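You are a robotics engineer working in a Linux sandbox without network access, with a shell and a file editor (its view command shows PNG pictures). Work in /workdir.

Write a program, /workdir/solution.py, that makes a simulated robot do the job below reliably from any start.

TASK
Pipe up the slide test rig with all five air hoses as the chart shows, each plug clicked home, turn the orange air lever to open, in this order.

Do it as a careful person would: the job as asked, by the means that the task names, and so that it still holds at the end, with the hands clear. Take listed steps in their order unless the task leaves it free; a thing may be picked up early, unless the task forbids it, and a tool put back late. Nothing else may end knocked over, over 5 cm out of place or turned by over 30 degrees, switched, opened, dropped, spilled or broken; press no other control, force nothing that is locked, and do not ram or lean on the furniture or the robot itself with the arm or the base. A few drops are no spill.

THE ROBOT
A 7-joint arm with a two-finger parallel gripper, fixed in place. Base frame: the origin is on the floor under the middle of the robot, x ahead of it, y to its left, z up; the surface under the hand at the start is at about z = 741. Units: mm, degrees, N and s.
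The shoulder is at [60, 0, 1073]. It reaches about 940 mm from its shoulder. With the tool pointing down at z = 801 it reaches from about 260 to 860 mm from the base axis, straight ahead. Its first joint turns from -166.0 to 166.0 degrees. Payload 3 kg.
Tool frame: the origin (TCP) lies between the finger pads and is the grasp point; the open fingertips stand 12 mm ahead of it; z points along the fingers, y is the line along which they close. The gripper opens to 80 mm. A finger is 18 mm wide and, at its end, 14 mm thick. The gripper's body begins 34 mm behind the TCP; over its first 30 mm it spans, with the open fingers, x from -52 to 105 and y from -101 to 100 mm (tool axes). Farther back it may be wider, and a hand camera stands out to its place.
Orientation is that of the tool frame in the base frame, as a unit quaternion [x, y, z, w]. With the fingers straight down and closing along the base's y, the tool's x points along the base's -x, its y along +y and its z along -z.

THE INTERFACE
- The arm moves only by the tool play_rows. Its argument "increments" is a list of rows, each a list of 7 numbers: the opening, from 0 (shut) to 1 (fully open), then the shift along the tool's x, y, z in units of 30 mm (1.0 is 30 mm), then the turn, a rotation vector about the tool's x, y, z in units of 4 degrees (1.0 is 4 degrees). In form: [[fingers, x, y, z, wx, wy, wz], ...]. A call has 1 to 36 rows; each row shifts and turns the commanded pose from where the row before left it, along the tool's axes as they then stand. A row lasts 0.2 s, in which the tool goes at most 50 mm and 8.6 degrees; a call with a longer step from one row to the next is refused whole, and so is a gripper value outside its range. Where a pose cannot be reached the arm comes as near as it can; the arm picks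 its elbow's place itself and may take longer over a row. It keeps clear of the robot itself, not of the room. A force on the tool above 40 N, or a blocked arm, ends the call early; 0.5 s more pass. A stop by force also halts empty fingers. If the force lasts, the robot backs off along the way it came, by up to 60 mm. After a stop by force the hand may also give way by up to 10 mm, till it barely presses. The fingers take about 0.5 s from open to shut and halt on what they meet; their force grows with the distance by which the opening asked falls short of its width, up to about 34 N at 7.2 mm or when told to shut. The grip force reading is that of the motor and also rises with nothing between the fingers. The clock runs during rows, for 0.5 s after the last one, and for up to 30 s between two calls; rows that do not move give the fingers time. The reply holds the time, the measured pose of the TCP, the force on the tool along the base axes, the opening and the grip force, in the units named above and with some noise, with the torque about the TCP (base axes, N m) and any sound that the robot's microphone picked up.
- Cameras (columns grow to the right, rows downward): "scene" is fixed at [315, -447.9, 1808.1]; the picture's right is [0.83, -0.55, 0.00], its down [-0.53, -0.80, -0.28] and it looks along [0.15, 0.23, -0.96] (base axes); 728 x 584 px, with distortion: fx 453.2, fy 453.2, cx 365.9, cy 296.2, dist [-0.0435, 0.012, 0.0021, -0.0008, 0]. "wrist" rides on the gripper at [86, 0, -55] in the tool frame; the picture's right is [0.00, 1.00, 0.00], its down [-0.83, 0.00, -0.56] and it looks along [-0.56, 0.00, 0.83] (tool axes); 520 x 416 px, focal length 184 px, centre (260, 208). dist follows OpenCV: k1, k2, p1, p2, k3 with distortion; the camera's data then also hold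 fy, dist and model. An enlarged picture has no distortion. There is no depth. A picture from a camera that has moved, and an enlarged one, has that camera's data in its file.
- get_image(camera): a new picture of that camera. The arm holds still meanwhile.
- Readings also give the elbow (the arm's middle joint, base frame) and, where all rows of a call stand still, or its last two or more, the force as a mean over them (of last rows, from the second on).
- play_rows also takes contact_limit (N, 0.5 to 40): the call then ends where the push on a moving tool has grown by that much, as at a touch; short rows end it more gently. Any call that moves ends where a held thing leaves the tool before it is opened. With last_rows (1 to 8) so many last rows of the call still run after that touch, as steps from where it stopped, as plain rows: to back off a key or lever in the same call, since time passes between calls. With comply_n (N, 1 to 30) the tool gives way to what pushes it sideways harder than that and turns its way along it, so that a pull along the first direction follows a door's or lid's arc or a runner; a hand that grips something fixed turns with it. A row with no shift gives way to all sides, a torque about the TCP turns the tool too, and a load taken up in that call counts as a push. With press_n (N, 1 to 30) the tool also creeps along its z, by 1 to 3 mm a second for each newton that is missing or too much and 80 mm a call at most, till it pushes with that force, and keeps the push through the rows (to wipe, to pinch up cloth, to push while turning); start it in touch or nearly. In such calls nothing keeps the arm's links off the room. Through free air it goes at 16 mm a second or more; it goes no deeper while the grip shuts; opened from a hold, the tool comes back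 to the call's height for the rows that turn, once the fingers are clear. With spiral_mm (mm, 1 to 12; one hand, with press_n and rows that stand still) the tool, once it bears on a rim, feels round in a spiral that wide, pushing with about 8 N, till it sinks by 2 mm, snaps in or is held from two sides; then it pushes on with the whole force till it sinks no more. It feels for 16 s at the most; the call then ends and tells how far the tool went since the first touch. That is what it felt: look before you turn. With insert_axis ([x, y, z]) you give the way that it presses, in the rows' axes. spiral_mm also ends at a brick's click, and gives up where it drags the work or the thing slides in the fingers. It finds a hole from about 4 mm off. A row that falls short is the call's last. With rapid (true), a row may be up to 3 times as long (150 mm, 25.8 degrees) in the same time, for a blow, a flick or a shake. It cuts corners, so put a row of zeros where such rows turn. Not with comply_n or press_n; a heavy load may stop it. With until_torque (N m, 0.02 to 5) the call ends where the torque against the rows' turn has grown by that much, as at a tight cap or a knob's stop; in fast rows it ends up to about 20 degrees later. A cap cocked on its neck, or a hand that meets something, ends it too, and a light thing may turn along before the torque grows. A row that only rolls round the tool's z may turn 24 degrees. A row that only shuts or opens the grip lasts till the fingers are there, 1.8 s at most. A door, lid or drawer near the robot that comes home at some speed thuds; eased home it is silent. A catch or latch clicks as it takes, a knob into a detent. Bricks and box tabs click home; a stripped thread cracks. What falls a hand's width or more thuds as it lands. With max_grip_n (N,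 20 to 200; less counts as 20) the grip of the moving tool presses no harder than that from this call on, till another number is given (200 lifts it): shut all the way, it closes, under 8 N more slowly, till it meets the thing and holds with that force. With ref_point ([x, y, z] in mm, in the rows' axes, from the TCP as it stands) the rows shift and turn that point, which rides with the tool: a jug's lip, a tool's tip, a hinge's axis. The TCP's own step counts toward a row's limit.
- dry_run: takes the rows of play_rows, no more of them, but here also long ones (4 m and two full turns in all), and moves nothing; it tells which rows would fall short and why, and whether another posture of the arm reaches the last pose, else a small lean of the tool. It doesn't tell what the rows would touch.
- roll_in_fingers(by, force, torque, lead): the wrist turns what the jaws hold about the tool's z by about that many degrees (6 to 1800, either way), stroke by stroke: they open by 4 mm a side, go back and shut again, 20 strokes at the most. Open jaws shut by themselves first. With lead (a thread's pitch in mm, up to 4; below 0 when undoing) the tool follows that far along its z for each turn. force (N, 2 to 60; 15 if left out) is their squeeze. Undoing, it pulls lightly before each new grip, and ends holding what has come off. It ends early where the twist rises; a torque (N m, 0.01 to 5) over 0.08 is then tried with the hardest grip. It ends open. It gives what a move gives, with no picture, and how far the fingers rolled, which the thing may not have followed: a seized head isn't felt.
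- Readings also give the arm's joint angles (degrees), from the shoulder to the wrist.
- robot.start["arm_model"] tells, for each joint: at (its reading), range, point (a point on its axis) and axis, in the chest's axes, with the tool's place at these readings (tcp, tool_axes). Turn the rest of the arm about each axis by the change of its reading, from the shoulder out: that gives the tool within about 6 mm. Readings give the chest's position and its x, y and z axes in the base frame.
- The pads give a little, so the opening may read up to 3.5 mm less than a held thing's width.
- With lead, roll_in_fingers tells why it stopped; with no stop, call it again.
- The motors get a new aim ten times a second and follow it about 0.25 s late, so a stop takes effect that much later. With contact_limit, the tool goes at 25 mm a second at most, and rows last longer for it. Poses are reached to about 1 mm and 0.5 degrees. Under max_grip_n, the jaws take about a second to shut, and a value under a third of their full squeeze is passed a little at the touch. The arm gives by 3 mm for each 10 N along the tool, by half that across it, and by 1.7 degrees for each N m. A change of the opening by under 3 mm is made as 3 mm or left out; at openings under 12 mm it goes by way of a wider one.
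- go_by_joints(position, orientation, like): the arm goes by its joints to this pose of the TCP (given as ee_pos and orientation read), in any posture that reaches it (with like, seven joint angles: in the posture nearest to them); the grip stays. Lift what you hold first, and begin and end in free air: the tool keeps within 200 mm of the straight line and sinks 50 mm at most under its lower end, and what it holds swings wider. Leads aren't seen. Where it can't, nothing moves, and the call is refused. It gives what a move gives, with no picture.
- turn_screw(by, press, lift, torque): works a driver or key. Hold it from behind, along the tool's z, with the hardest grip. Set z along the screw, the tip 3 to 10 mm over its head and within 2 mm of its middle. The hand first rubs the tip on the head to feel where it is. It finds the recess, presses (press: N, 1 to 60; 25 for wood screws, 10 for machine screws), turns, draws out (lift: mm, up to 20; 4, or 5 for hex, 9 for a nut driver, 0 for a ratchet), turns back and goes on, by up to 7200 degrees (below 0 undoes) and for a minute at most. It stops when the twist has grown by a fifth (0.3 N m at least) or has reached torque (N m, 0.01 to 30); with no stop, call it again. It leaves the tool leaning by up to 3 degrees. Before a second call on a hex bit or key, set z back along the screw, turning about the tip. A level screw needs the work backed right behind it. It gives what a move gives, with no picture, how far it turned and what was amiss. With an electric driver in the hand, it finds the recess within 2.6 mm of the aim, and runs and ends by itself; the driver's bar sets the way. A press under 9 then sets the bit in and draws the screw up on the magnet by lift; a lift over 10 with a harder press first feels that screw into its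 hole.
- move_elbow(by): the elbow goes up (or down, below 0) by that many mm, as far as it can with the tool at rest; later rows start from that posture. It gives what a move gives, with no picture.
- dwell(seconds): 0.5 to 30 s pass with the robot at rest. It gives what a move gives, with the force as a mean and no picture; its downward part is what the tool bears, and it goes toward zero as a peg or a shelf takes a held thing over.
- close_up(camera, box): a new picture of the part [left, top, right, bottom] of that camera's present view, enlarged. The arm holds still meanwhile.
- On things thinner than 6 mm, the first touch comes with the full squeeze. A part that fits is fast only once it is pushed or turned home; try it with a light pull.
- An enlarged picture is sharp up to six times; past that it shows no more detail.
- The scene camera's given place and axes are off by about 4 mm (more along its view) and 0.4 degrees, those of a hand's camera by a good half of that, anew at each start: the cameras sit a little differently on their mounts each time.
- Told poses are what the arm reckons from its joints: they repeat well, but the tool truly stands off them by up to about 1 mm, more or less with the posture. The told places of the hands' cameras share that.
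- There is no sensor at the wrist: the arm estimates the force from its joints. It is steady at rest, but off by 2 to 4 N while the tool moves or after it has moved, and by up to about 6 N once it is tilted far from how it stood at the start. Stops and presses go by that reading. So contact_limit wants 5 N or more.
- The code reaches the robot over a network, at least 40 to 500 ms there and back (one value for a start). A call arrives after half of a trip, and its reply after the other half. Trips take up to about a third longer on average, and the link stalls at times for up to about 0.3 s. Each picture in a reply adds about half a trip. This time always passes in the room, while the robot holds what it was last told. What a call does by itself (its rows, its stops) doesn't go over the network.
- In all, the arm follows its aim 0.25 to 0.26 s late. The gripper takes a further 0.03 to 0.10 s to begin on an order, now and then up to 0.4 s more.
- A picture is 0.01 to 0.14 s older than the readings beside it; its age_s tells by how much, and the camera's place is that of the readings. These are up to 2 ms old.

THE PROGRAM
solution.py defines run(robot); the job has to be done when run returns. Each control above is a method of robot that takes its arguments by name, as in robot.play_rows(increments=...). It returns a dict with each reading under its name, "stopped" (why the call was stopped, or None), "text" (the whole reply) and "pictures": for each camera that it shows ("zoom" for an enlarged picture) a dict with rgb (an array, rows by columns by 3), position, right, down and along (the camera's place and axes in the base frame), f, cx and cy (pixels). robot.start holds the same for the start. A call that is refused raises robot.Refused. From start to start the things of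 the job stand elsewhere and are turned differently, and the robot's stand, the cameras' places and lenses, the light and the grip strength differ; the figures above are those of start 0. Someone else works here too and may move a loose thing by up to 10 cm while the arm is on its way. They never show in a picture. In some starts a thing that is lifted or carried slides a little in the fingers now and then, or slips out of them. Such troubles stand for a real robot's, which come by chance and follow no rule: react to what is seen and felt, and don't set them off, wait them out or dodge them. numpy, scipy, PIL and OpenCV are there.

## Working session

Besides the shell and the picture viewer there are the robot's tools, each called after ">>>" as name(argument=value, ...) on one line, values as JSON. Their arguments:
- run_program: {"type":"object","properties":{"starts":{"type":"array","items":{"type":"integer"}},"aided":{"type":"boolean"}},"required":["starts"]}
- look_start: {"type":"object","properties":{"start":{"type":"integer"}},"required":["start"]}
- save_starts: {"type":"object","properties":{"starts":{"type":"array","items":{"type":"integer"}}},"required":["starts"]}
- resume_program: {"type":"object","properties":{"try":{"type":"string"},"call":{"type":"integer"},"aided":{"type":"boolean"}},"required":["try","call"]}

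Start 0 reads:
time: 0.0
ee_pos: [284.8, -316.1, 1153.0]
orientation: [0.0, 1.0, 0.0, 0.0]
contact_force: [0.0, 0.0, 0.0]
moment: [0.0, 0.0, 0.0]
grip_width: 80.0
grip_force: 0.0
joint angles: [-32.3, -32.8, -18.3, 136.7, -10.1, 75.0, -45.2]
elbow: [-43.1, 34.9, 1380.9]
chest position: [-0.0, 0.1, 1073.1]
chest axes: [[1.0, 0.0, 0.0], [0.0, 1.0, 0.0], [0.0, 0.0, 1.0]]
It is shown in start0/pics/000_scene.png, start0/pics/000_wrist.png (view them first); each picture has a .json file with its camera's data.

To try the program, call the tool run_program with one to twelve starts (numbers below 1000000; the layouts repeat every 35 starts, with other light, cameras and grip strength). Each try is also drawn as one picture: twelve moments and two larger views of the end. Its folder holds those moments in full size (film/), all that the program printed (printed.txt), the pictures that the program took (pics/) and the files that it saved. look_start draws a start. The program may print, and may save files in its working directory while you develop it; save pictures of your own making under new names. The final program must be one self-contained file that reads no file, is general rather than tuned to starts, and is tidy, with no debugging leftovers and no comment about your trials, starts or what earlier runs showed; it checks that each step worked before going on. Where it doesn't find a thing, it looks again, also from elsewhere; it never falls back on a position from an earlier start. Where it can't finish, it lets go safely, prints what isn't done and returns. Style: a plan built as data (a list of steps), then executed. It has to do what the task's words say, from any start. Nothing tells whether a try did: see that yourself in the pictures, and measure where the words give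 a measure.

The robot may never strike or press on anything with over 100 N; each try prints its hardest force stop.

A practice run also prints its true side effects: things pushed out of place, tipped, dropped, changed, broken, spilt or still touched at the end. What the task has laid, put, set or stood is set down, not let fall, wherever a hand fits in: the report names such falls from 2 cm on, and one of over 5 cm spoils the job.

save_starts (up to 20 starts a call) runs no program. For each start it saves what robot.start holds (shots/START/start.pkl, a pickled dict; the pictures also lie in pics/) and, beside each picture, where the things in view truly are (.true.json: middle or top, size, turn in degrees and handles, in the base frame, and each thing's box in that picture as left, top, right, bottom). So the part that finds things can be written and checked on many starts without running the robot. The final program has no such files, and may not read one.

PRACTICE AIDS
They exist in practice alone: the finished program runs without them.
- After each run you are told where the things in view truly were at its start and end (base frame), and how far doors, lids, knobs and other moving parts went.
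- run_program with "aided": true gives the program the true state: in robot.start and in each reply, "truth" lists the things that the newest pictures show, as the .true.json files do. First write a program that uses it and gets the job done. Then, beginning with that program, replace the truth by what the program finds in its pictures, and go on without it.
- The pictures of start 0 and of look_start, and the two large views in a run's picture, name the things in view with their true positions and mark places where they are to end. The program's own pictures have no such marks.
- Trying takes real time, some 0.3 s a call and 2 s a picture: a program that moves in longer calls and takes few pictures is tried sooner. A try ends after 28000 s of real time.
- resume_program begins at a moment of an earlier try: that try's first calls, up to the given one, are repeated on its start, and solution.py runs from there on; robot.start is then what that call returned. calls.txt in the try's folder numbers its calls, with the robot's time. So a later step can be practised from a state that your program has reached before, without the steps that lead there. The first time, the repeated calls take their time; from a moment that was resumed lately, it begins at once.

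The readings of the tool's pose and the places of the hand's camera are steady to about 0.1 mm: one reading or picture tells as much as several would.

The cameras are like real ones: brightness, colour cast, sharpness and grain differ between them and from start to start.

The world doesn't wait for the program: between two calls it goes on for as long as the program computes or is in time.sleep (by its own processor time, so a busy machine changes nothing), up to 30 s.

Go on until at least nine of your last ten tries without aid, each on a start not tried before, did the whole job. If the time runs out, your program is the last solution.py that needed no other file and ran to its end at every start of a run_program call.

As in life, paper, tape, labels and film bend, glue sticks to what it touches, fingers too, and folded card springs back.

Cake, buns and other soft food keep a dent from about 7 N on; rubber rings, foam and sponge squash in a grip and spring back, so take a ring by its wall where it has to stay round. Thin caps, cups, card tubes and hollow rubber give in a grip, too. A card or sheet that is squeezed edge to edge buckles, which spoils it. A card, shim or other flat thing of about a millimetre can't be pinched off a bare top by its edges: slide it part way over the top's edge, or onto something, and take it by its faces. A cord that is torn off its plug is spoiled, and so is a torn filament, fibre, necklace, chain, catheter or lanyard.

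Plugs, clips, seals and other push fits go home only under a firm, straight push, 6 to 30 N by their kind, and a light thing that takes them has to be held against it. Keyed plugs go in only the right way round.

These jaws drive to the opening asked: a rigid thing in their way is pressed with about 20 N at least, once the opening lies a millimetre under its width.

```bash
cd /workdir; ls -laR . | head -50; cat start0/pics/*.json; nproc; free -g; python3 -V; pip list 2>/dev/null | head -50
```

```text
.:
total 16
drwxr-xr-x  4 agent agent 4096 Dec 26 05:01 .
drwxr-xr-x 22 root  root  4096 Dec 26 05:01 ..
drwxr-xr-x  2 agent agent 4096 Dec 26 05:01 pics
drwxr-xr-x  3 agent agent 4096 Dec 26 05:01 start0

./pics:
total 8
drwxr-xr-x 2 agent agent 4096 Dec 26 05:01 .
drwxr-xr-x 4 agent agent 4096 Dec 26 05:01 ..

./start0:
total 12
drwxr-xr-x 3 agent agent 4096 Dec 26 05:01 .
drwxr-xr-x 4 agent agent 4096 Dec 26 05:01 ..
drwxr-xr-x 2 agent agent 4096 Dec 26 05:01 pics

./start0/pics:
total 964
drwxr-xr-x 2 agent agent   4096 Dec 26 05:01 .
drwxr-xr-x 3 agent agent   4096 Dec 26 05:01 ..
-rw-r--r-- 1 agent agent    275 Jan  1  1970 000_scene.json
-rw-r--r-- 1 agent agent 648161 Jan  1  1970 000_scene.png
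-rw-r--r-- 1 agent agent    194 Jan  1  1970 000_wrist.json
-rw-r--r-- 1 agent agent 318275 Jan  1  1970 000_wrist.png
{"position": [315.0, -447.9, 1808.1], "right": [0.8349, -0.5504, 0.0], "down": [-0.5287, -0.8021, -0.2778], "along": [0.1529, 0.2319, -0.9606], "f": 453.2, "cx": 365.9, "cy": 296.2, "fy": 453.2, "dist": [-0.0435, 0.012, 0.0021, -0.0008, 0], "model": "radial", "age_s": 0.067}{"position": [199.7, -316.2, 1207.3], "right": [0.0002, 1.0, 0.0018], "down": [0.8274, -0.0012, 0.5617], "along": [0.5617, 0.0014, -0.8274], "f": 184.0, "cx": 260.0, "cy": 208.0, "age_s": 0.028}2
               total        used        free      shared  buff/cache   available
Mem:               3           0           3           0           0           3
Swap:              0           0           0
Python 3.13.15
```

View /workdir/start0/pics/000_scene.png

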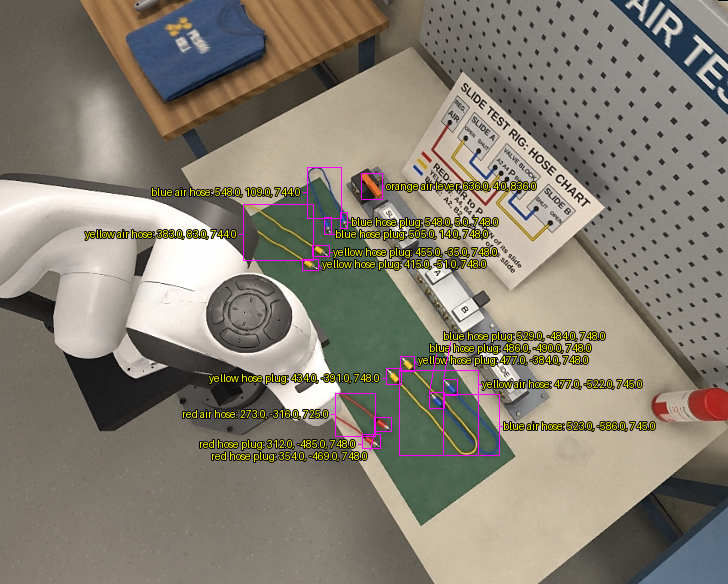

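View /workdir/start0/pics/000_wrist.png

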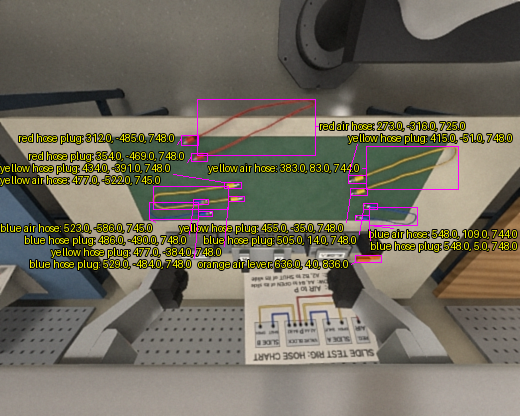

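>>> save_starts(starts=[0,1,2,3,4,5,6,7,8,9,10,11,12,13,14,15,16,17,18,19])

```text
shots/0: start.pkl, pics/000_scene.true.json, pics/000_wrist.true.json
shots/1: start.pkl, pics/000_scene.true.json, pics/000_wrist.true.json
shots/2: start.pkl, pics/000_scene.true.json, pics/000_wrist.true.json
shots/3: start.pkl, pics/000_scene.true.json, pics/000_wrist.true.json
shots/4: start.pkl, pics/000_scene.true.json, pics/000_wrist.true.json
shots/5: start.pkl, pics/000_scene.true.json, pics/000_wrist.true.json
shots/6: start.pkl, pics/000_scene.true.json, pics/000_wrist.true.json
shots/7: start.pkl, pics/000_scene.true.json, pics/000_wrist.true.json
shots/8: start.pkl, pics/000_scene.true.json, pics/000_wrist.true.json
shots/9: start.pkl, pics/000_scene.true.json, pics/000_wrist.true.json
shots/10: start.pkl, pics/000_scene.true.json, pics/000_wrist.true.json
shots/11: start.pkl, pics/000_scene.true.json, pics/000_wrist.true.json
shots/12: start.pkl, pics/000_scene.true.json, pics/000_wrist.true.json
shots/13: start.pkl, pics/000_scene.true.json, pics/000_wrist.true.json
shots/14: start.pkl, pics/000_scene.true.json, pics/000_wrist.true.json
shots/15: start.pkl, pics/000_scene.true.json, pics/000_wrist.true.json
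shots/16: start.pkl, pics/000_scene.true.json, pics/000_wrist.true.json
shots/17: start.pkl, pics/000_scene.true.json, pics/000_wrist.true.json
shots/18: start.pkl, pics/000_scene.true.json, pics/000_wrist.true.json
shots/19: start.pkl, pics/000_scene.true.json, pics/000_wrist.true.json
```

>>> look_start(start=1)

```text
time: 0.0
ee_pos: [394.8, 113.1, 1096.3]
orientation: [0.0, 1.0, 0.0, 0.001]
contact_force: [0.0, 0.0, 0.0]
moment: [0.0, 0.0, 0.0]
grip_width: 80.0
grip_force: 0.1
joint angles: [18.4, -36.3, 0.3, 149.2, 0.2, 67.0, 18.5]
elbow: [-55.1, -38.2, 1376.1]
chest position: [-0.1, -0.1, 1073.1]
chest axes: [[1.0, 0.0, 0.0], [0.0, 1.0, 0.0], [0.0, 0.0, 1.0]]
pictures: runs/002_start1/pics/000_scene.png, runs/002_start1/pics/000_wrist.png
```

>>> save_starts(starts=[20,21,22,23,24,25,26,27,28,29,30,31,32,33,34])

```text
shots/20: start.pkl, pics/000_scene.true.json, pics/000_wrist.true.json
shots/21: start.pkl, pics/000_scene.true.json, pics/000_wrist.true.json
shots/22: start.pkl, pics/000_scene.true.json, pics/000_wrist.true.json
shots/23: start.pkl, pics/000_scene.true.json, pics/000_wrist.true.json
shots/24: start.pkl, pics/000_scene.true.json, pics/000_wrist.true.json
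shots/25: start.pkl, pics/000_scene.true.json, pics/000_wrist.true.json
shots/26: start.pkl, pics/000_scene.true.json, pics/000_wrist.true.json
shots/27: start.pkl, pics/000_scene.true.json, pics/000_wrist.true.json
shots/28: start.pkl, pics/000_scene.true.json, pics/000_wrist.true.json
shots/29: start.pkl, pics/000_scene.true.json, pics/000_wrist.true.json
shots/30: start.pkl, pics/000_scene.true.json, pics/000_wrist.true.json
shots/31: start.pkl, pics/000_scene.true.json, pics/000_wrist.true.json
shots/32: start.pkl, pics/000_scene.true.json, pics/000_wrist.true.json
shots/33: start.pkl, pics/000_scene.true.json, pics/000_wrist.true.json
shots/34: start.pkl, pics/000_scene.true.json, pics/000_wrist.true.json
```

```bash
cd /workdir; ls -R shots/0; cat shots/0/pics/000_scene.true.json; python3 -c "
import pickle
d=pickle.load(open('shots/0/start.pkl','rb'))
for k,v in d.items():
    if k=='pictures':
        for c,p in v.items(): print(c,{a:(b if a!='rgb' else b.shape) for a,b in p.items()})
    else: print(k,repr(v))
"
```

```text
shots/0:
pics
start.pkl

shots/0/pics:
000_scene.json
000_scene.png
000_scene.true.json
000_wrist.json
000_wrist.png
000_wrist.true.json
{"time_s": 0.0, "things": [{"name": "red air hose", "centre": [273.0, -316.0, 725.0], "corners": [[237.0, -183.0, 684.0], [303.0, -466.0, 748.0], [346.0, -449.0, 748.0], [239.0, -183.0, 694.0]], "top_z": 751.0, "box": [335, 393, 375, 436]}, {"name": "red hose plug", "centre": [312.0, -485.0, 748.0], "size": [13.0, 13.0, 46.0], "yaw": -155.0, "tilt": 90, "foot_top_z": [740.0, 756.0], "box": [362, 434, 380, 448]}, {"name": "red hose plug", "centre": [354.0, -469.0, 748.0], "size": [13.0, 13.0, 46.0], "yaw": -159.0, "tilt": 90, "foot_top_z": [740.0, 756.0], "box": [374, 417, 391, 431]}, {"name": "yellow air hose",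 "centre": [383.0, 83.0, 744.0], "corners": [[332.0, 171.0, 744.0], [407.0, -32.0, 748.0], [447.0, -15.0, 748.0], [361.0, 182.0, 743.0]], "top_z": 748.0, "box": [243, 204, 313, 260]}, {"name": "yellow hose plug", "centre": [415.0, -51.0, 748.0], "size": [13.0, 13.0, 46.0], "yaw": -157.0, "tilt": 90, "foot_top_z": [742.0, 755.0], "box": [302, 259, 318, 270]}, {"name": "yellow hose plug", "centre": [455.0, -35.0, 748.0], "size": [13.0, 13.0, 46.0], "yaw": -157.0, "tilt": 90, "foot_top_z": [742.0, 755.0], "box": [312, 245, 329, 256]}, {"name": "blue air hose", "centre": [548.0, 109.0, 744.0], "corners": [[510.0, 35.0, 748.0], [553.0, 25.0, 748.0], [579.0, 171.0, 742.0], [547.0, 177.0, 743.0]], "top_z": 748.0, "box": [307, 167, 341, 218]}, {"name": "blue hose plug", "centre": [505.0, 14.0, 748.0], "size": [13.0, 13.0, 46.0], "yaw": 167.0, "tilt": 90, "foot_top_z": [741.0, 756.0], "box": [324, 217, 331, 234]}, {"name": "blue hose plug", "centre": [548.0, 5.0, 748.0], "size": [13.0, 13.0, 46.0], "yaw": 167.0, "tilt": 90, "foot_top_z": [741.0, 756.0], "box": [340, 212, 347, 228]}, {"name": "yellow air hose", "centre": [477.0, -522.0, 745.0], "corners": [[437.0, -411.0, 748.0], [475.0, -624.0, 745.0], [505.0, -619.0, 748.0], [480.0, -405.0, 748.0]], "top_z": 748.0, "box": [399, 370, 478, 455]}, {"name": "yellow hose plug", "centre": [434.0, -391.0, 748.0], "size": [13.0, 13.0, 46.0], "yaw": 9.0, "tilt": 90, "foot_top_z": [740.0, 756.0], "box": [386, 368, 401, 384]}, {"name": "yellow hose plug", "centre": [477.0, -384.0, 748.0], "size": [13.0, 13.0, 46.0], "yaw": 9.0, "tilt": 90, "foot_top_z": [740.0, 756.0], "box": [400, 356, 414, 371]}, {"name": "blue air hose", "centre": [523.0, -586.0, 745.0], "corners": [[489.0, -511.0, 748.0], [518.0, -653.0, 744.0], [548.0, -645.0, 744.0],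 [533.0, -504.0, 748.0]], "top_z": 748.0, "box": [443, 394, 499, 455]}, {"name": "blue hose plug", "centre": [486.0, -490.0, 748.0], "size": [13.0, 13.0, 46.0], "yaw": 8.0, "tilt": 90, "foot_top_z": [742.0, 755.0], "box": [429, 392, 444, 408]}, {"name": "blue hose plug", "centre": [529.0, -484.0, 748.0], "size": [13.0, 13.0, 46.0], "yaw": 8.0, "tilt": 90, "foot_top_z": [742.0, 755.0], "box": [443, 379, 457, 395]}, {"name": "orange air lever", "centre": [636.0, 4.0, 836.0], "handles": [[636.0, -6.0, 839.0]], "moves": "turns", "axis": [0.0, 0.0, -1.0], "pivot": [636.0, 40.0, 832.0], "now": 0.0, "shut_open": [0.0, 90.0], "box": [361, 173, 382, 199]}]}stopped None
text 'time: 0.0\nee_pos: [284.8, -316.1, 1153.0]\norientation: [0.0, 1.0, 0.0, 0.0]\ncontact_force: [0.0, 0.0, 0.0]\nmoment: [0.0, 0.0, 0.0]\ngrip_width: 80.0\ngrip_force: 0.0\njoint angles: [-32.3, -32.8, -18.3, 136.7, -10.1, 75.0, -45.2]\nelbow: [-43.1, 34.9, 1380.9]\nchest position: [-0.0, 0.1, 1073.1]\nchest axes: [[1.0, 0.0, 0.0], [0.0, 1.0, 0.0], [0.0, 0.0, 1.0]]'
time 0.0
ee_pos [284.8, -316.1, 1153.0]
orientation [0.0, 1.0, 0.0, 0.0]
contact_force [0.0, 0.0, 0.0]
moment [0.0, 0.0, 0.0]
grip_width 80.0
grip_force 0.0
joint angles [-32.3, -32.8, -18.3, 136.7, -10.1, 75.0, -45.2]
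elbow [-43.1, 34.9, 1380.9]
chest position [-0.0, 0.1, 1073.1]
chest axes [[1.0, 0.0, 0.0], [0.0, 1.0, 0.0], [0.0, 0.0, 1.0]]
scene {'position': array([ 315. , -447.9, 1808.1]), 'right': array([ 0.8349, -0.5504,  0.    ]), 'down': array([-0.5287, -0.8021, -0.2778]), 'along': array([ 0.1529,  0.2319, -0.9606]), 'f': 453.2, 'cx': 365.9, 'cy': 296.2, 'fy': 453.2, 'dist': array([-0.0435,  0.012 ,  0.0021, -0.0008,  0.    ]), 'model': 'radial', 'age_s': 0.067, 'rgb': (584, 728, 3)}
wrist {'position': array([ 199.7, -316.2, 1207.3]), 'right': array([2.0e-04, 1.0e+00, 1.8e-03]), 'down': array([ 0.8274, -0.0012,  0.5617]), 'along': array([ 0.5617,  0.0014, -0.8274]), 'f': 184.0, 'cx': 260.0, 'cy': 208.0, 'age_s': 0.028, 'rgb': (416, 520, 3)}
arm_model {'at': [-32.34, -32.81, -18.29, 136.72, -10.11, 75.02, -45.2], 'range': [[-164.0, 164.0], [-99.0, 99.0], [-164.0, 164.0], [6.0, 174.0], [-164.0, 164.0], [-33.0, 179.0], [-209.0, 119.0]], 'point': [[60.0, 0.0, 0.0], [60.0, 0.0, 0.0], [-84.7, 91.6, 265.6], [-42.9, 34.5, 308.0], [222.9, -253.9, 287.0], [222.9, -253.9, 287.0], [284.9, -316.2, 179.9]], 'axis': [[0.0, 0.0, 1.0], [0.5349, 0.8449, 0.0], [-0.4578, 0.2898, 0.8405], [0.7307, 0.6612, 0.17], [0.6805, -0.6854, -0.2591], [0.7098, 0.7044, 0.0006], [-0.0001, 0.0009, -1.0]], 'slides': [False, False, False, False, False, False, False], 'tcp': [284.9, -316.1, 79.9], 'tool_axes': [[-1.0, 0.0003, 0.0001], [0.0003, 1.0, 0.0009], [-0.0001, 0.0009, -1.0]]}
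```

View /workdir/runs/002_start1/pics/000_scene.png

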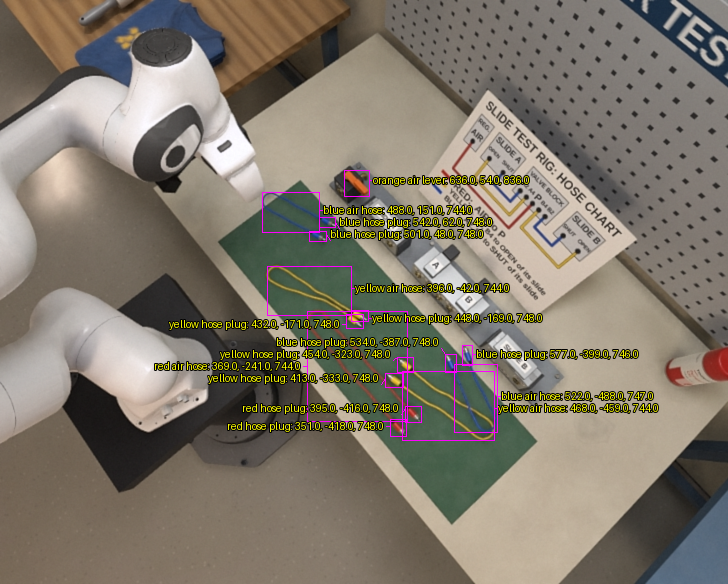

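```bash
cd /workdir; mkdir -p tmp; cat > tmp/sheet.py <<'E'
import pickle,json,numpy as np,cv2
ims=[]
for s in range(35):
    d=pickle.load(open(f'shots/{s}/start.pkl','rb'))
    im=d['pictures']['scene']['rgb'].copy()
    cv2.putText(im,str(s),(10,40),0,1.3,(255,0,0),3)
    ims.append(im)
    t=json.load(open(f'shots/{s}/pics/000_scene.true.json'))['things']
    p=d['pictures']['scene']
    print(s,d['ee_pos'],'cam',p['position'],p['along'],p['f'],d['pictures']['wrist']['f'], d['chest position'])
    print('   ',[(x['name'][0]+x['name'][-4],[int(v) for v in x['centre']],x.get('yaw')) for x in t if 'plug' in x['name']])
    print('   ',[(x['pivot'],x['handles'],x['axis']) for x in t if 'lever' in x['name']], set(x['name'] for x in t)-{'red air hose','red hose plug','yellow air hose','yellow hose plug','blue air hose','blue hose plug','orange air lever'})
ims.append(ims[0]*0)
for k in range(6):
    sub=ims[6*k:6*k+6]
    cv2.imwrite(f'tmp/sheet{k}.png',np.vstack([np.hstack(sub[:3]),np.hstack(sub[3:])])[:,:,::-1])
E
python3 tmp/sheet.py
```

```text
0 [284.8, -316.1, 1153.0] cam [ 315.  -447.9 1808.1] [ 0.1529  0.2319 -0.9606] 453.2 184.0 [-0.0, 0.1, 1073.1]
    [('rp', [312, -485, 748], -155.0), ('rp', [354, -469, 748], -159.0), ('yp', [415, -51, 748], -157.0), ('yp', [455, -35, 748], -157.0), ('bp', [505, 14, 748], 167.0), ('bp', [548, 5, 748], 167.0), ('yp', [434, -391, 748], 9.0), ('yp', [477, -384, 748], 9.0), ('bp', [486, -490, 748], 8.0), ('bp', [529, -484, 748], 8.0)]
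    [([636.0, 40.0, 832.0], [[636.0, -6.0, 839.0]], [0.0, 0.0, -1.0])] set()
1 [394.8, 113.1, 1096.3] cam [ 299.1 -359.2 1824.5] [ 0.1715  0.2018 -0.9643] 474.7 184.0 [-0.1, -0.1, 1073.1]
    [('rp', [351, -418, 748], -179.0), ('rp', [395, -416, 748], -179.0), ('yp', [432, -171, 748], -170.0), ('yp', [448, -169, 748], -162.0), ('bp', [501, 48, 748], -161.0), ('bp', [542, 62, 748], -161.0), ('yp', [413, -333, 748], 13.0), ('yp', [454, -323, 748], 10.0), ('bp', [534, -387, 748], -17.0), ('bp', [577, -399, 746], -23.0)]
    [([636.0, 90.0, 832.0], [[636.0, 44.0, 839.0]], [0.0, 0.0, -1.0])] set()
2 [244.5, 490.1, 1183.0] cam [ 333.7  207.6 1844.3] [ 0.1554  0.1357 -0.9785] 592.0 184.0 [0.0, -0.1, 1072.9]
    [('rp', [576, 114, 748], -164.0), ('rp', [619, 126, 748], -164.0), ('yp', [520, 356, 748], -103.0), ('yp', [530, 398, 748], -103.0), ('bp', [431, 485, 748], -117.0), ('bp', [451, 524, 748], -117.0), ('yp', [577, 322, 748], 14.0), ('yp', [619, 332, 748], 14.0), ('bp', [663, 238, 748], 57.0), ('bp', [687, 275, 748], 57.0)]
    [([421.0, 690.0, 832.0], [[454.0, 658.0, 839.0]], [0.0, 0.0, -1.0])] set()
3 [300.2, 472.2, 1137.0] cam [ 446.   -19.3 1832.8] [ 0.0018  0.3277 -0.9448] 476.2 184.0 [0.1, -0.0, 1073.0]
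    [('rp', [383, 151, 748], -167.0), ('rp', [426, 160, 748], -167.0), ('yp', [368, 334, 748], -114.0), ('yp', [385, 374, 748], -114.0), ('bp', [299, 509, 748], -133.0), ('bp', [328, 541, 748], -132.0), ('yp', [457, 227, 748], 32.0), ('yp', [495, 250, 748], 32.0), ('bp', [626, 166, 748], 12.0), ('bp', [668, 176, 748], 12.0)]
    [([351.0, 619.0, 832.0], [[383.0, 587.0, 839.0]], [0.0, 0.0, -1.0])] set()
4 [388.0, 134.8, 1112.7] cam [ 429.3  163.5 1839.3] [ 0.041   0.1599 -0.9863] 501.4 184.0 [-0.1, 0.0, 1073.1]
    [('rp', [481, 190, 748], -140.0), ('rp', [515, 218, 748], -140.0), ('yp', [327, 351, 748], -134.0), ('yp', [357, 382, 748], -134.0), ('bp', [499, 368, 748], -114.0), ('bp', [516, 408, 748], -114.0), ('yp', [549, 317, 748], 36.0), ('yp', [584, 342, 748], 36.0), ('bp', [647, 175, 748], 35.0), ('bp', [682, 200, 748], 35.0)]
    [([421.0, 619.0, 832.0], [[454.0, 587.0, 839.0]], [0.0, 0.0, -1.0])] set()
5 [382.0, 28.9, 1110.3] cam [ 362.9   59.  1827.3] [ 0.1746  0.2352 -0.9561] 598.0 184.0 [0.1, 0.0, 1072.9]
    [('rp', [496, 112, 748], -144.0), ('rp', [531, 139, 748], -145.0), ('yp', [496, 299, 748], -126.0), ('yp', [520, 333, 748], -126.0), ('bp', [399, 456, 748], -127.0), ('bp', [425, 491, 748], -127.0), ('yp', [640, 141, 748], 60.0), ('yp', [662, 179, 748], 60.0), ('bp', [733, 125, 748], 19.0), ('bp', [774, 140, 748], 19.0)]
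    [([457.0, 584.0, 832.0], [[489.0, 552.0, 839.0]], [0.0, 0.0, -1.0])] set()
6 [258.0, -319.4, 1174.7] cam [ 342.  -110.1 1832.3] [ 0.138  -0.003  -0.9904] 621.1 184.0 [0.1, 0.2, 1072.9]
    [('rp', [324, -231, 748], -159.0), ('rp', [365, -215, 748], -159.0), ('yp', [441, -113, 748], -149.0), ('yp', [479, -90, 748], -149.0), ('bp', [474, 4, 748], -172.0), ('bp', [518, 10, 748], -172.0), ('yp', [456, -243, 748], -2.0), ('yp', [500, -244, 748], -2.0), ('bp', [510, -371, 748], -4.0), ('bp', [554, -374, 748], -4.0)]
    [([636.0, 140.0, 832.0], [[636.0, 94.0, 839.0]], [0.0, 0.0, -1.0])] set()
7 [294.8, 354.8, 1194.5] cam [ 547.5  106.5 1799.6] [-0.133   0.2921 -0.9471] 472.1 184.0 [0.1, -0.0, 1073.1]
    [('rp', [419, 191, 748], -119.0), ('rp', [440, 229, 748], -120.0), ('yp', [312, 389, 748], -145.0), ('yp', [348, 413, 748], -145.0), ('bp', [323, 529, 748], -123.0), ('bp', [334, 570, 748], -112.0), ('yp', [467, 283, 748], 47.0), ('yp', [497, 315, 748], 47.0), ('bp', [564, 278, 748], 66.0), ('bp', [581, 319, 748], 66.0)]
    [([351.0, 690.0, 832.0], [[383.0, 658.0, 839.0]], [0.0, 0.0, -1.0])] set()
8 [221.6, 499.6, 1128.1] cam [ 322.2  234.6 1847.7] [ 0.2395  0.0844 -0.9672] 594.2 184.0 [-0.1, 0.1, 1072.9]
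    [('rp', [625, 63, 748], -120.0), ('rp', [647, 101, 748], -120.0), ('yp', [574, 370, 748], -147.0), ('yp', [611, 394, 748], -147.0), ('bp', [394, 553, 748], -133.0), ('bp', [423, 585, 748], -133.0), ('yp', [593, 242, 748], 30.0), ('yp', [631, 263, 748], 30.0), ('bp', [660, 293, 748], 29.0), ('bp', [699, 314, 748], 29.0)]
    [([457.0, 655.0, 832.0], [[489.0, 622.0, 839.0]], [0.0, 0.0, -1.0])] set()
9 [365.2, -284.6, 1174.0] cam [-219.7 -375.3 2100.7] [ 0.3859  0.0037 -0.9225] 672.6 184.0 [-0.1, 0.2, 1073.1]
    [('rp', [-2, -458, 748], 133.0), ('rp', [28, -490, 748], 133.0), ('yp', [335, -353, 748], 133.0), ('yp', [365, -385, 748], 133.0), ('bp', [408, -274, 748], 173.0), ('bp', [451, -279, 748], 173.0), ('yp', [248, -448, 748], -34.0), ('yp', [285, -473, 748], -34.0), ('bp', [167, -458, 748], -49.0), ('bp', [197, -491, 748], -49.0)]
    [([584.0, -315.0, 832.0], [[551.0, -348.0, 839.0]], [0.0, 0.0, -1.0])] set()
10 [534.8, -11.5, 1196.9] cam [ 290.9 -281.  1835.4] [ 0.1342  0.1144 -0.9843] 605.5 184.0 [0.1, 0.1, 1073.1]
    [('rp', [390, -348, 748], -164.0), ('rp', [433, -336, 748], -164.0), ('yp', [450, -169, 748], -159.0), ('yp', [491, -153, 748], -159.0), ('bp', [516, 1, 748], 142.0), ('bp', [550, -26, 748], 142.0), ('yp', [475, -244, 748], 7.0), ('yp', [518, -239, 748], 7.0), ('bp', [525, -325, 748], 33.0), ('bp', [561, -302, 748], 33.0)]
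    [([636.0, 140.0, 832.0], [[636.0, 94.0, 839.0]], [0.0, 0.0, -1.0])] set()
11 [213.9, 435.4, 1197.6] cam [ 464.5 -360.  1623.9] [ 0.0214  0.7225 -0.6911] 581.0 184.0 [0.1, 0.0, 1072.9]
    [('rp', [430, 157, 748], -153.0), ('rp', [469, 177, 748], -153.0), ('yp', [324, 368, 748], -139.0), ('yp', [357, 397, 748], -139.0), ('bp', [429, 413, 748], -127.0), ('bp', [455, 449, 748], -127.0), ('yp', [537, 324, 748], 84.0), ('yp', [541, 368, 748], 84.0), ('bp', [558, 253, 749], 45.0), ('bp', [590, 284, 748], 45.0)]
    [([386.0, 655.0, 832.0], [[419.0, 622.0, 839.0]], [0.0, 0.0, -1.0])] set()
12 [345.2, 340.8, 1096.1] cam [ 590.5   14.4 1776.7] [-0.1672  0.2825 -0.9446] 479.2 184.0 [-0.1, 0.1, 1072.9]
    [('rp', [564, -13, 748], -100.0), ('rp', [574, 30, 748], -101.0), ('yp', [354, 267, 748], -133.0), ('yp', [384, 298, 748], -133.0), ('bp', [391, 374, 748], -152.0), ('bp', [430, 394, 748], -152.0), ('yp', [555, 236, 748], 75.0), ('yp', [566, 278, 748], 75.0), ('bp', [625, 135, 748], 39.0), ('bp', [659, 162, 748], 39.0)]
    [([386.0, 584.0, 832.0], [[419.0, 552.0, 839.0]], [0.0, 0.0, -1.0])] set()
13 [313.5, 289.9, 1165.5] cam [ 355.1  224.2 1872.8] [ 0.0565  0.1613 -0.9853] 541.6 184.0 [0.1, -0.1, 1072.9]
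    [('rp', [481, 105, 748], -125.0), ('rp', [506, 140, 748], -125.0), ('yp', [435, 439, 748], -156.0), ('yp', [475, 456, 748], -156.0), ('bp', [378, 472, 749], -134.0), ('bp', [409, 503, 748], -135.0), ('yp', [485, 255, 748], 53.0), ('yp', [512, 290, 748], 52.0), ('bp', [645, 218, 748], 41.0), ('bp', [680, 243, 748], 34.0)]
    [([351.0, 690.0, 832.0], [[383.0, 658.0, 839.0]], [0.0, 0.0, -1.0])] set()
14 [265.7, 277.7, 1171.2] cam [ 615.5  -89.8 1794.2] [-0.1513  0.3588 -0.9211] 505.3 184.0 [0.1, 0.1, 1072.9]
    [('rp', [452, 53, 748], -173.0), ('rp', [496, 58, 748], -173.0), ('yp', [515, 230, 748], -125.0), ('yp', [540, 266, 748], -125.0), ('bp', [374, 425, 748], -98.0), ('bp', [380, 468, 748], -98.0), ('yp', [495, 140, 748], 41.0), ('yp', [528, 168, 748], 41.0), ('bp', [583, 45, 748], 38.0), ('bp', [617, 72, 748], 38.0)]
    [([421.0, 549.0, 832.0], [[454.0, 516.0, 839.0]], [0.0, 0.0, -1.0])] set()
15 [376.3, -68.8, 1189.5] cam [ 370.8   -2.6 1850.1] [ 0.1249  0.3481 -0.9291] 667.5 184.0 [-0.2, -0.0, 1073.1]
    [('rp', [528, 27, 748], -145.0), ('rp', [564, 52, 748], -145.0), ('yp', [446, 319, 748], -164.0), ('yp', [489, 331, 748], -164.0), ('bp', [375, 414, 748], -140.0), ('bp', [408, 442, 748], -140.0), ('yp', [527, 176, 748], 13.0), ('yp', [570, 186, 748], 13.0), ('bp', [629, 150, 748], 49.0), ('bp', [658, 183, 748], 49.0)]
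    [([386.0, 584.0, 832.0], [[419.0, 552.0, 839.0]], [0.0, 0.0, -1.0])] set()
16 [545.1, -7.9, 1145.3] cam [ 236.1  272.9 1834.8] [ 0.2124  0.0076 -0.9772] 637.2 184.0 [0.0, 0.0, 1073.2]
    [('rp', [496, 111, 748], -122.0), ('rp', [519, 149, 748], -122.0), ('yp', [535, 208, 748], -157.0), ('yp', [576, 225, 748], -157.0), ('bp', [446, 270, 748], -106.0), ('bp', [459, 312, 748], -106.0), ('yp', [576, 145, 748], 39.0), ('yp', [610, 173, 748], 39.0), ('bp', [703, 86, 748], 30.0), ('bp', [741, 108, 748], 30.0)]
    [([421.0, 549.0, 832.0], [[454.0, 516.0, 839.0]], [0.0, 0.0, -1.0])] set()
17 [182.4, 335.0, 1127.2] cam [ 451.5   22.6 1765.6] [ 0.0417  0.4077 -0.9121] 460.7 184.0 [0.1, 0.0, 1073.0]
    [('rp', [505, 139, 748], -162.0), ('rp', [547, 153, 748], -162.0), ('yp', [443, 474, 748], -112.0), ('yp', [459, 515, 748], -112.0), ('bp', [372, 572, 748], -106.0), ('bp', [384, 614, 748], -106.0), ('yp', [503, 303, 748], 56.0), ('yp', [528, 339, 748], 56.0), ('bp', [591, 365, 748], 46.0), ('bp', [621, 396, 746], 46.0)]
    [([386.0, 725.0, 832.0], [[419.0, 693.0, 839.0]], [0.0, 0.0, -1.0])] set()
18 [355.5, 187.4, 1108.0] cam [ 152.5  302.5 1832.2] [ 0.2269  0.0063 -0.9739] 619.8 184.0 [0.1, 0.2, 1073.1]
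    [('rp', [435, 222, 748], -141.0), ('rp', [469, 250, 748], -141.0), ('yp', [371, 303, 748], -151.0), ('yp', [410, 324, 748], -151.0), ('bp', [307, 473, 749], -109.0), ('bp', [331, 523, 748], -106.0), ('yp', [511, 282, 748], 11.0), ('yp', [554, 291, 748], 11.0), ('bp', [642, 144, 748], 73.0), ('bp', [655, 186, 748], 73.0)]
    [([351.0, 619.0, 832.0], [[383.0, 587.0, 839.0]], [0.0, 0.0, -1.0])] set()
19 [388.3, -103.3, 1165.7] cam [ 287.  -330.8 1815.8] [ 0.1915  0.2236 -0.9557] 475.7 184.0 [-0.1, -0.2, 1073.1]
    [('rp', [425, -201, 748], 178.0), ('rp', [469, -202, 748], 178.0), ('yp', [391, -77, 748], -164.0), ('yp', [433, -65, 748], -164.0), ('bp', [528, -4, 748], 146.0), ('bp', [565, -29, 748], 146.0), ('yp', [510, -263, 748], 1.0), ('yp', [554, -262, 748], 1.0), ('bp', [432, -338, 748], 0.0), ('bp', [476, -338, 748], 0.0)]
    [([636.0, 140.0, 832.0], [[636.0, 94.0, 839.0]], [0.0, 0.0, -1.0])] set()
20 [444.8, 243.5, 1181.6] cam [ 646.5  -77.1 1781.7] [-0.1274  0.3838 -0.9146] 486.2 184.0 [0.1, 0.1, 1072.9]
    [('rp', [520, 147, 748], -130.0), ('rp', [549, 181, 748], -130.0), ('yp', [578, 264, 748], -141.0), ('yp', [612, 292, 748], -141.0), ('bp', [445, 443, 748], -168.0), ('bp', [488, 452, 748], -168.0), ('yp', [606, 115, 748], 52.0), ('yp', [633, 150, 748], 52.0), ('bp', [713, 127, 748], 60.0), ('bp', [735, 165, 748], 60.0)]
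    [([457.0, 584.0, 832.0], [[489.0, 552.0, 839.0]], [0.0, 0.0, -1.0])] set()
21 [391.7, -305.9, 1188.9] cam [ -53.8 -197.2 1776.1] [ 0.3049 -0.191  -0.933 ] 603.8 184.0 [-0.0, 0.0, 1073.1]
    [('rp', [45, -422, 748], 142.0), ('rp', [80, -449, 748], 142.0), ('yp', [256, -402, 748], 128.0), ('yp', [283, -436, 748], 128.0), ('bp', [353, -323, 748], 119.0), ('bp', [375, -362, 748], 119.0), ('yp', [151, -475, 748], -32.0), ('yp', [188, -498, 748], -32.0), ('bp', [120, -620, 748], -58.0), ('bp', [144, -657, 748], -58.0)]
    [([584.0, -315.0, 832.0], [[552.0, -348.0, 839.0]], [0.0, 0.0, -1.0])] set()
22 [344.2, 324.2, 1167.2] cam [ 452.2   35.9 1803.9] [-0.082   0.3175 -0.9447] 461.1 184.0 [0.0, 0.1, 1073.0]
    [('rp', [403, 264, 748], -127.0), ('rp', [430, 299, 748], -127.0), ('yp', [421, 365, 748], -124.0), ('yp', [445, 402, 748], -124.0), ('bp', [290, 503, 748], -130.0), ('bp', [319, 537, 748], -131.0), ('yp', [493, 204, 748], 71.0), ('yp', [507, 245, 748], 71.0), ('bp', [591, 178, 748], 64.0), ('bp', [610, 218, 748], 64.0)]
    [([315.0, 655.0, 832.0], [[348.0, 622.0, 839.0]], [0.0, 0.0, -1.0])] set()
23 [201.6, 497.3, 1094.3] cam [ 499.5   94.7 1815.3] [-0.0454  0.2617 -0.9641] 457.1 184.0 [0.0, -0.0, 1073.0]
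    [('rp', [448, 154, 748], -147.0), ('rp', [485, 178, 748], -147.0), ('yp', [459, 339, 748], -133.0), ('yp', [489, 371, 748], -133.0), ('bp', [342, 543, 748], -150.0), ('bp', [380, 566, 748], -150.0), ('yp', [516, 265, 748], 82.0), ('yp', [522, 309, 748], 82.0), ('bp', [620, 220, 748], 29.0), ('bp', [659, 241, 748], 29.0)]
    [([386.0, 655.0, 832.0], [[419.0, 622.0, 839.0]], [0.0, 0.0, -1.0])] set()
24 [312.9, 370.2, 1127.5] cam [ 410.   -74.9 1782.6] [ 0.0373  0.3865 -0.9215] 487.1 184.0 [-0.1, -0.1, 1073.0]
    [('rp', [489, 17, 748], -158.0), ('rp', [530, 34, 748], -158.0), ('yp', [504, 258, 748], -135.0), ('yp', [535, 289, 748], -135.0), ('bp', [412, 381, 748], -162.0), ('bp', [454, 394, 748], -162.0), ('yp', [449, 189, 748], 25.0), ('yp', [488, 207, 748], 25.0), ('bp', [581, 231, 748], 50.0), ('bp', [610, 265, 747], 50.0)]
    [([386.0, 584.0, 832.0], [[419.0, 552.0, 839.0]], [0.0, 0.0, -1.0])] set()
25 [387.0, 137.5, 1097.2] cam [ 469.5  -42.1 2154.2] [ 0.0235  0.3299 -0.9437] 710.6 184.0 [-0.1, -0.0, 1072.8]
    [('rp', [520, 127, 748], -140.0), ('rp', [554, 156, 748], -140.0), ('yp', [451, 415, 748], -158.0), ('yp', [491, 431, 748], -158.0), ('bp', [368, 539, 748], -159.0), ('bp', [406, 588, 748], -174.0), ('yp', [555, 227, 748], 74.0), ('yp', [567, 269, 748], 75.0), ('bp', [599, 301, 748], 61.0), ('bp', [621, 339, 748], 61.0)]
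    [([421.0, 690.0, 832.0], [[454.0, 658.0, 839.0]], [0.0, 0.0, -1.0])] set()
26 [401.5, 85.2, 1182.6] cam [ 374.6  320.2 1790.4] [ 0.1556  0.028  -0.9874] 511.8 184.0 [-0.1, 0.2, 1073.1]
    [('rp', [573, 74, 748], -95.0), ('rp', [581, 117, 749], -91.0), ('yp', [462, 385, 748], -160.0), ('yp', [502, 399, 748], -162.0), ('bp', [467, 459, 749], -135.0), ('bp', [493, 498, 749], -137.0), ('yp', [554, 319, 748], 39.0), ('yp', [588, 347, 748], 39.0), ('bp', [707, 229, 748], 73.0), ('bp', [720, 271, 748], 73.0)]
    [([457.0, 655.0, 832.0], [[489.0, 622.0, 839.0]], [0.0, 0.0, -1.0])] set()
27 [290.0, 388.8, 1125.1] cam [ 501.4   19.2 1807.1] [-0.1187  0.3792 -0.9177] 506.6 184.0 [0.0, -0.1, 1072.9]
    [('rp', [440, 178, 748], -130.0), ('rp', [468, 212, 748], -130.0), ('yp', [399, 339, 748], -126.0), ('yp', [425, 374, 748], -126.0), ('bp', [311, 514, 748], -152.0), ('bp', [350, 535, 748], -152.0), ('yp', [471, 293, 748], 52.0), ('yp', [501, 325, 748], 53.0), ('bp', [542, 251, 748], 64.0), ('bp', [580, 311, 748], 53.0)]
    [([351.0, 690.0, 832.0], [[383.0, 658.0, 839.0]], [0.0, 0.0, -1.0])] set()
28 [231.1, 509.8, 1193.7] cam [4.2890e+02 5.0000e-01 1.7851e+03] [ 0.087   0.3866 -0.9181] 506.3 184.0 [0.1, -0.2, 1072.9]
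    [('rp', [529, 149, 748], -119.0), ('rp', [550, 187, 748], -119.0), ('yp', [497, 352, 748], -136.0), ('yp', [528, 383, 748], -136.0), ('bp', [419, 495, 748], -144.0), ('bp', [455, 521, 748], -144.0), ('yp', [531, 288, 748], 24.0), ('yp', [571, 306, 748], 24.0), ('bp', [666, 284, 748], 30.0), ('bp', [704, 306, 748], 30.0)]
    [([457.0, 655.0, 832.0], [[489.0, 622.0, 839.0]], [0.0, 0.0, -1.0])] set()
29 [478.0, 85.1, 1162.7] cam [ 260.9  235.5 1816.8] [ 0.2234  0.1732 -0.9592] 538.0 184.0 [-0.1, -0.1, 1072.9]
    [('rp', [462, 184, 748], -133.0), ('rp', [493, 217, 748], -133.0), ('yp', [431, 408, 748], -134.0), ('yp', [461, 440, 748], -134.0), ('bp', [365, 537, 748], -151.0), ('bp', [403, 558, 748], -151.0), ('yp', [507, 328, 748], 18.0), ('yp', [549, 342, 748], 18.0), ('bp', [677, 270, 748], 26.0), ('bp', [716, 290, 748], 26.0)]
    [([421.0, 690.0, 832.0], [[454.0, 658.0, 839.0]], [0.0, 0.0, -1.0])] set()
30 [107.4, 394.9, 1178.2] cam [ 329.8   91.  1839.3] [ 0.1218  0.1779 -0.9765] 555.4 184.0 [-0.0, -0.1, 1073.1]
    [('rp', [511, -17, 747], -127.0), ('rp', [539, 19, 748], -127.0), ('yp', [372, 304, 748], -152.0), ('yp', [410, 323, 748], -153.0), ('bp', [365, 423, 749], -134.0), ('bp', [398, 453, 748], -136.0), ('yp', [548, 258, 748], 65.0), ('yp', [567, 298, 748], 65.0), ('bp', [654, 117, 748], 68.0), ('bp', [670, 158, 748], 68.0)]
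    [([386.0, 584.0, 832.0], [[419.0, 552.0, 839.0]], [0.0, 0.0, -1.0])] set()
31 [421.4, -17.4, 1181.8] cam [ 475.2  190.1 1840.7] [ 0.0116  0.1805 -0.9835] 502.1 184.0 [-0.1, 0.1, 1073.1]
    [('rp', [506, 185, 748], -133.0), ('rp', [536, 217, 748], -133.0), ('yp', [392, 384, 748], -174.0), ('yp', [436, 388, 748], -174.0), ('bp', [521, 355, 748], -158.0), ('bp', [562, 372, 748], -158.0), ('yp', [626, 306, 748], 22.0), ('yp', [668, 317, 748], 16.0), ('bp', [603, 162, 748], 44.0), ('bp', [625, 169, 749], 63.0)]
    [([457.0, 655.0, 832.0], [[489.0, 622.0, 839.0]], [0.0, 0.0, -1.0])] set()
32 [458.4, 12.3, 1105.5] cam [ 599.7 -248.4 2137.8] [-0.0563  0.4026 -0.9136] 713.6 184.0 [-0.0, -0.0, 1072.8]
    [('rp', [560, 33, 748], -165.0), ('rp', [603, 44, 748], -165.0), ('yp', [556, 243, 748], -143.0), ('yp', [592, 270, 748], -143.0), ('bp', [418, 411, 748], -157.0), ('bp', [458, 428, 749], -157.0), ('yp', [602, 175, 748], 16.0), ('yp', [644, 187, 748], 16.0), ('bp', [725, 109, 748], 33.0), ('bp', [762, 133, 748], 33.0)]
    [([457.0, 584.0, 832.0], [[489.0, 552.0, 839.0]], [0.0, 0.0, -1.0])] set()
33 [151.7, 447.8, 1110.3] cam [ 333.7  154.3 1852.5] [ 0.0932  0.0898 -0.9916] 599.9 184.0 [-0.0, 0.1, 1072.9]
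    [('rp', [447, 150, 748], -123.0), ('rp', [472, 186, 748], -123.0), ('yp', [292, 352, 748], -135.0), ('yp', [323, 383, 748], -135.0), ('bp', [440, 327, 748], -159.0), ('bp', [482, 342, 748], -159.0), ('yp', [552, 216, 748], 67.0), ('yp', [569, 257, 748], 67.0), ('bp', [610, 139, 749], 53.0), ('bp', [637, 174, 748], 53.0)]
    [([386.0, 584.0, 832.0], [[419.0, 552.0, 839.0]], [0.0, 0.0, -1.0])] set()
34 [134.7, 394.5, 1168.8] cam [ 445.   174.  1872.8] [ 0.068   0.068  -0.9954] 567.9 184.0 [-0.1, -0.2, 1072.9]
    [('rp', [534, 65, 748], -125.0), ('rp', [559, 101, 748], -125.0), ('yp', [559, 236, 748], -120.0), ('yp', [581, 274, 748], -120.0), ('bp', [490, 395, 748], -122.0), ('bp', [513, 433, 747], -123.0), ('yp', [632, 200, 748], 69.0), ('yp', [648, 241, 748], 69.0), ('bp', [690, 131, 749], 64.0), ('bp', [709, 170, 748], 64.0)]
    [([457.0, 584.0, 832.0], [[489.0, 552.0, 839.0]], [0.0, 0.0, -1.0])] set()
```

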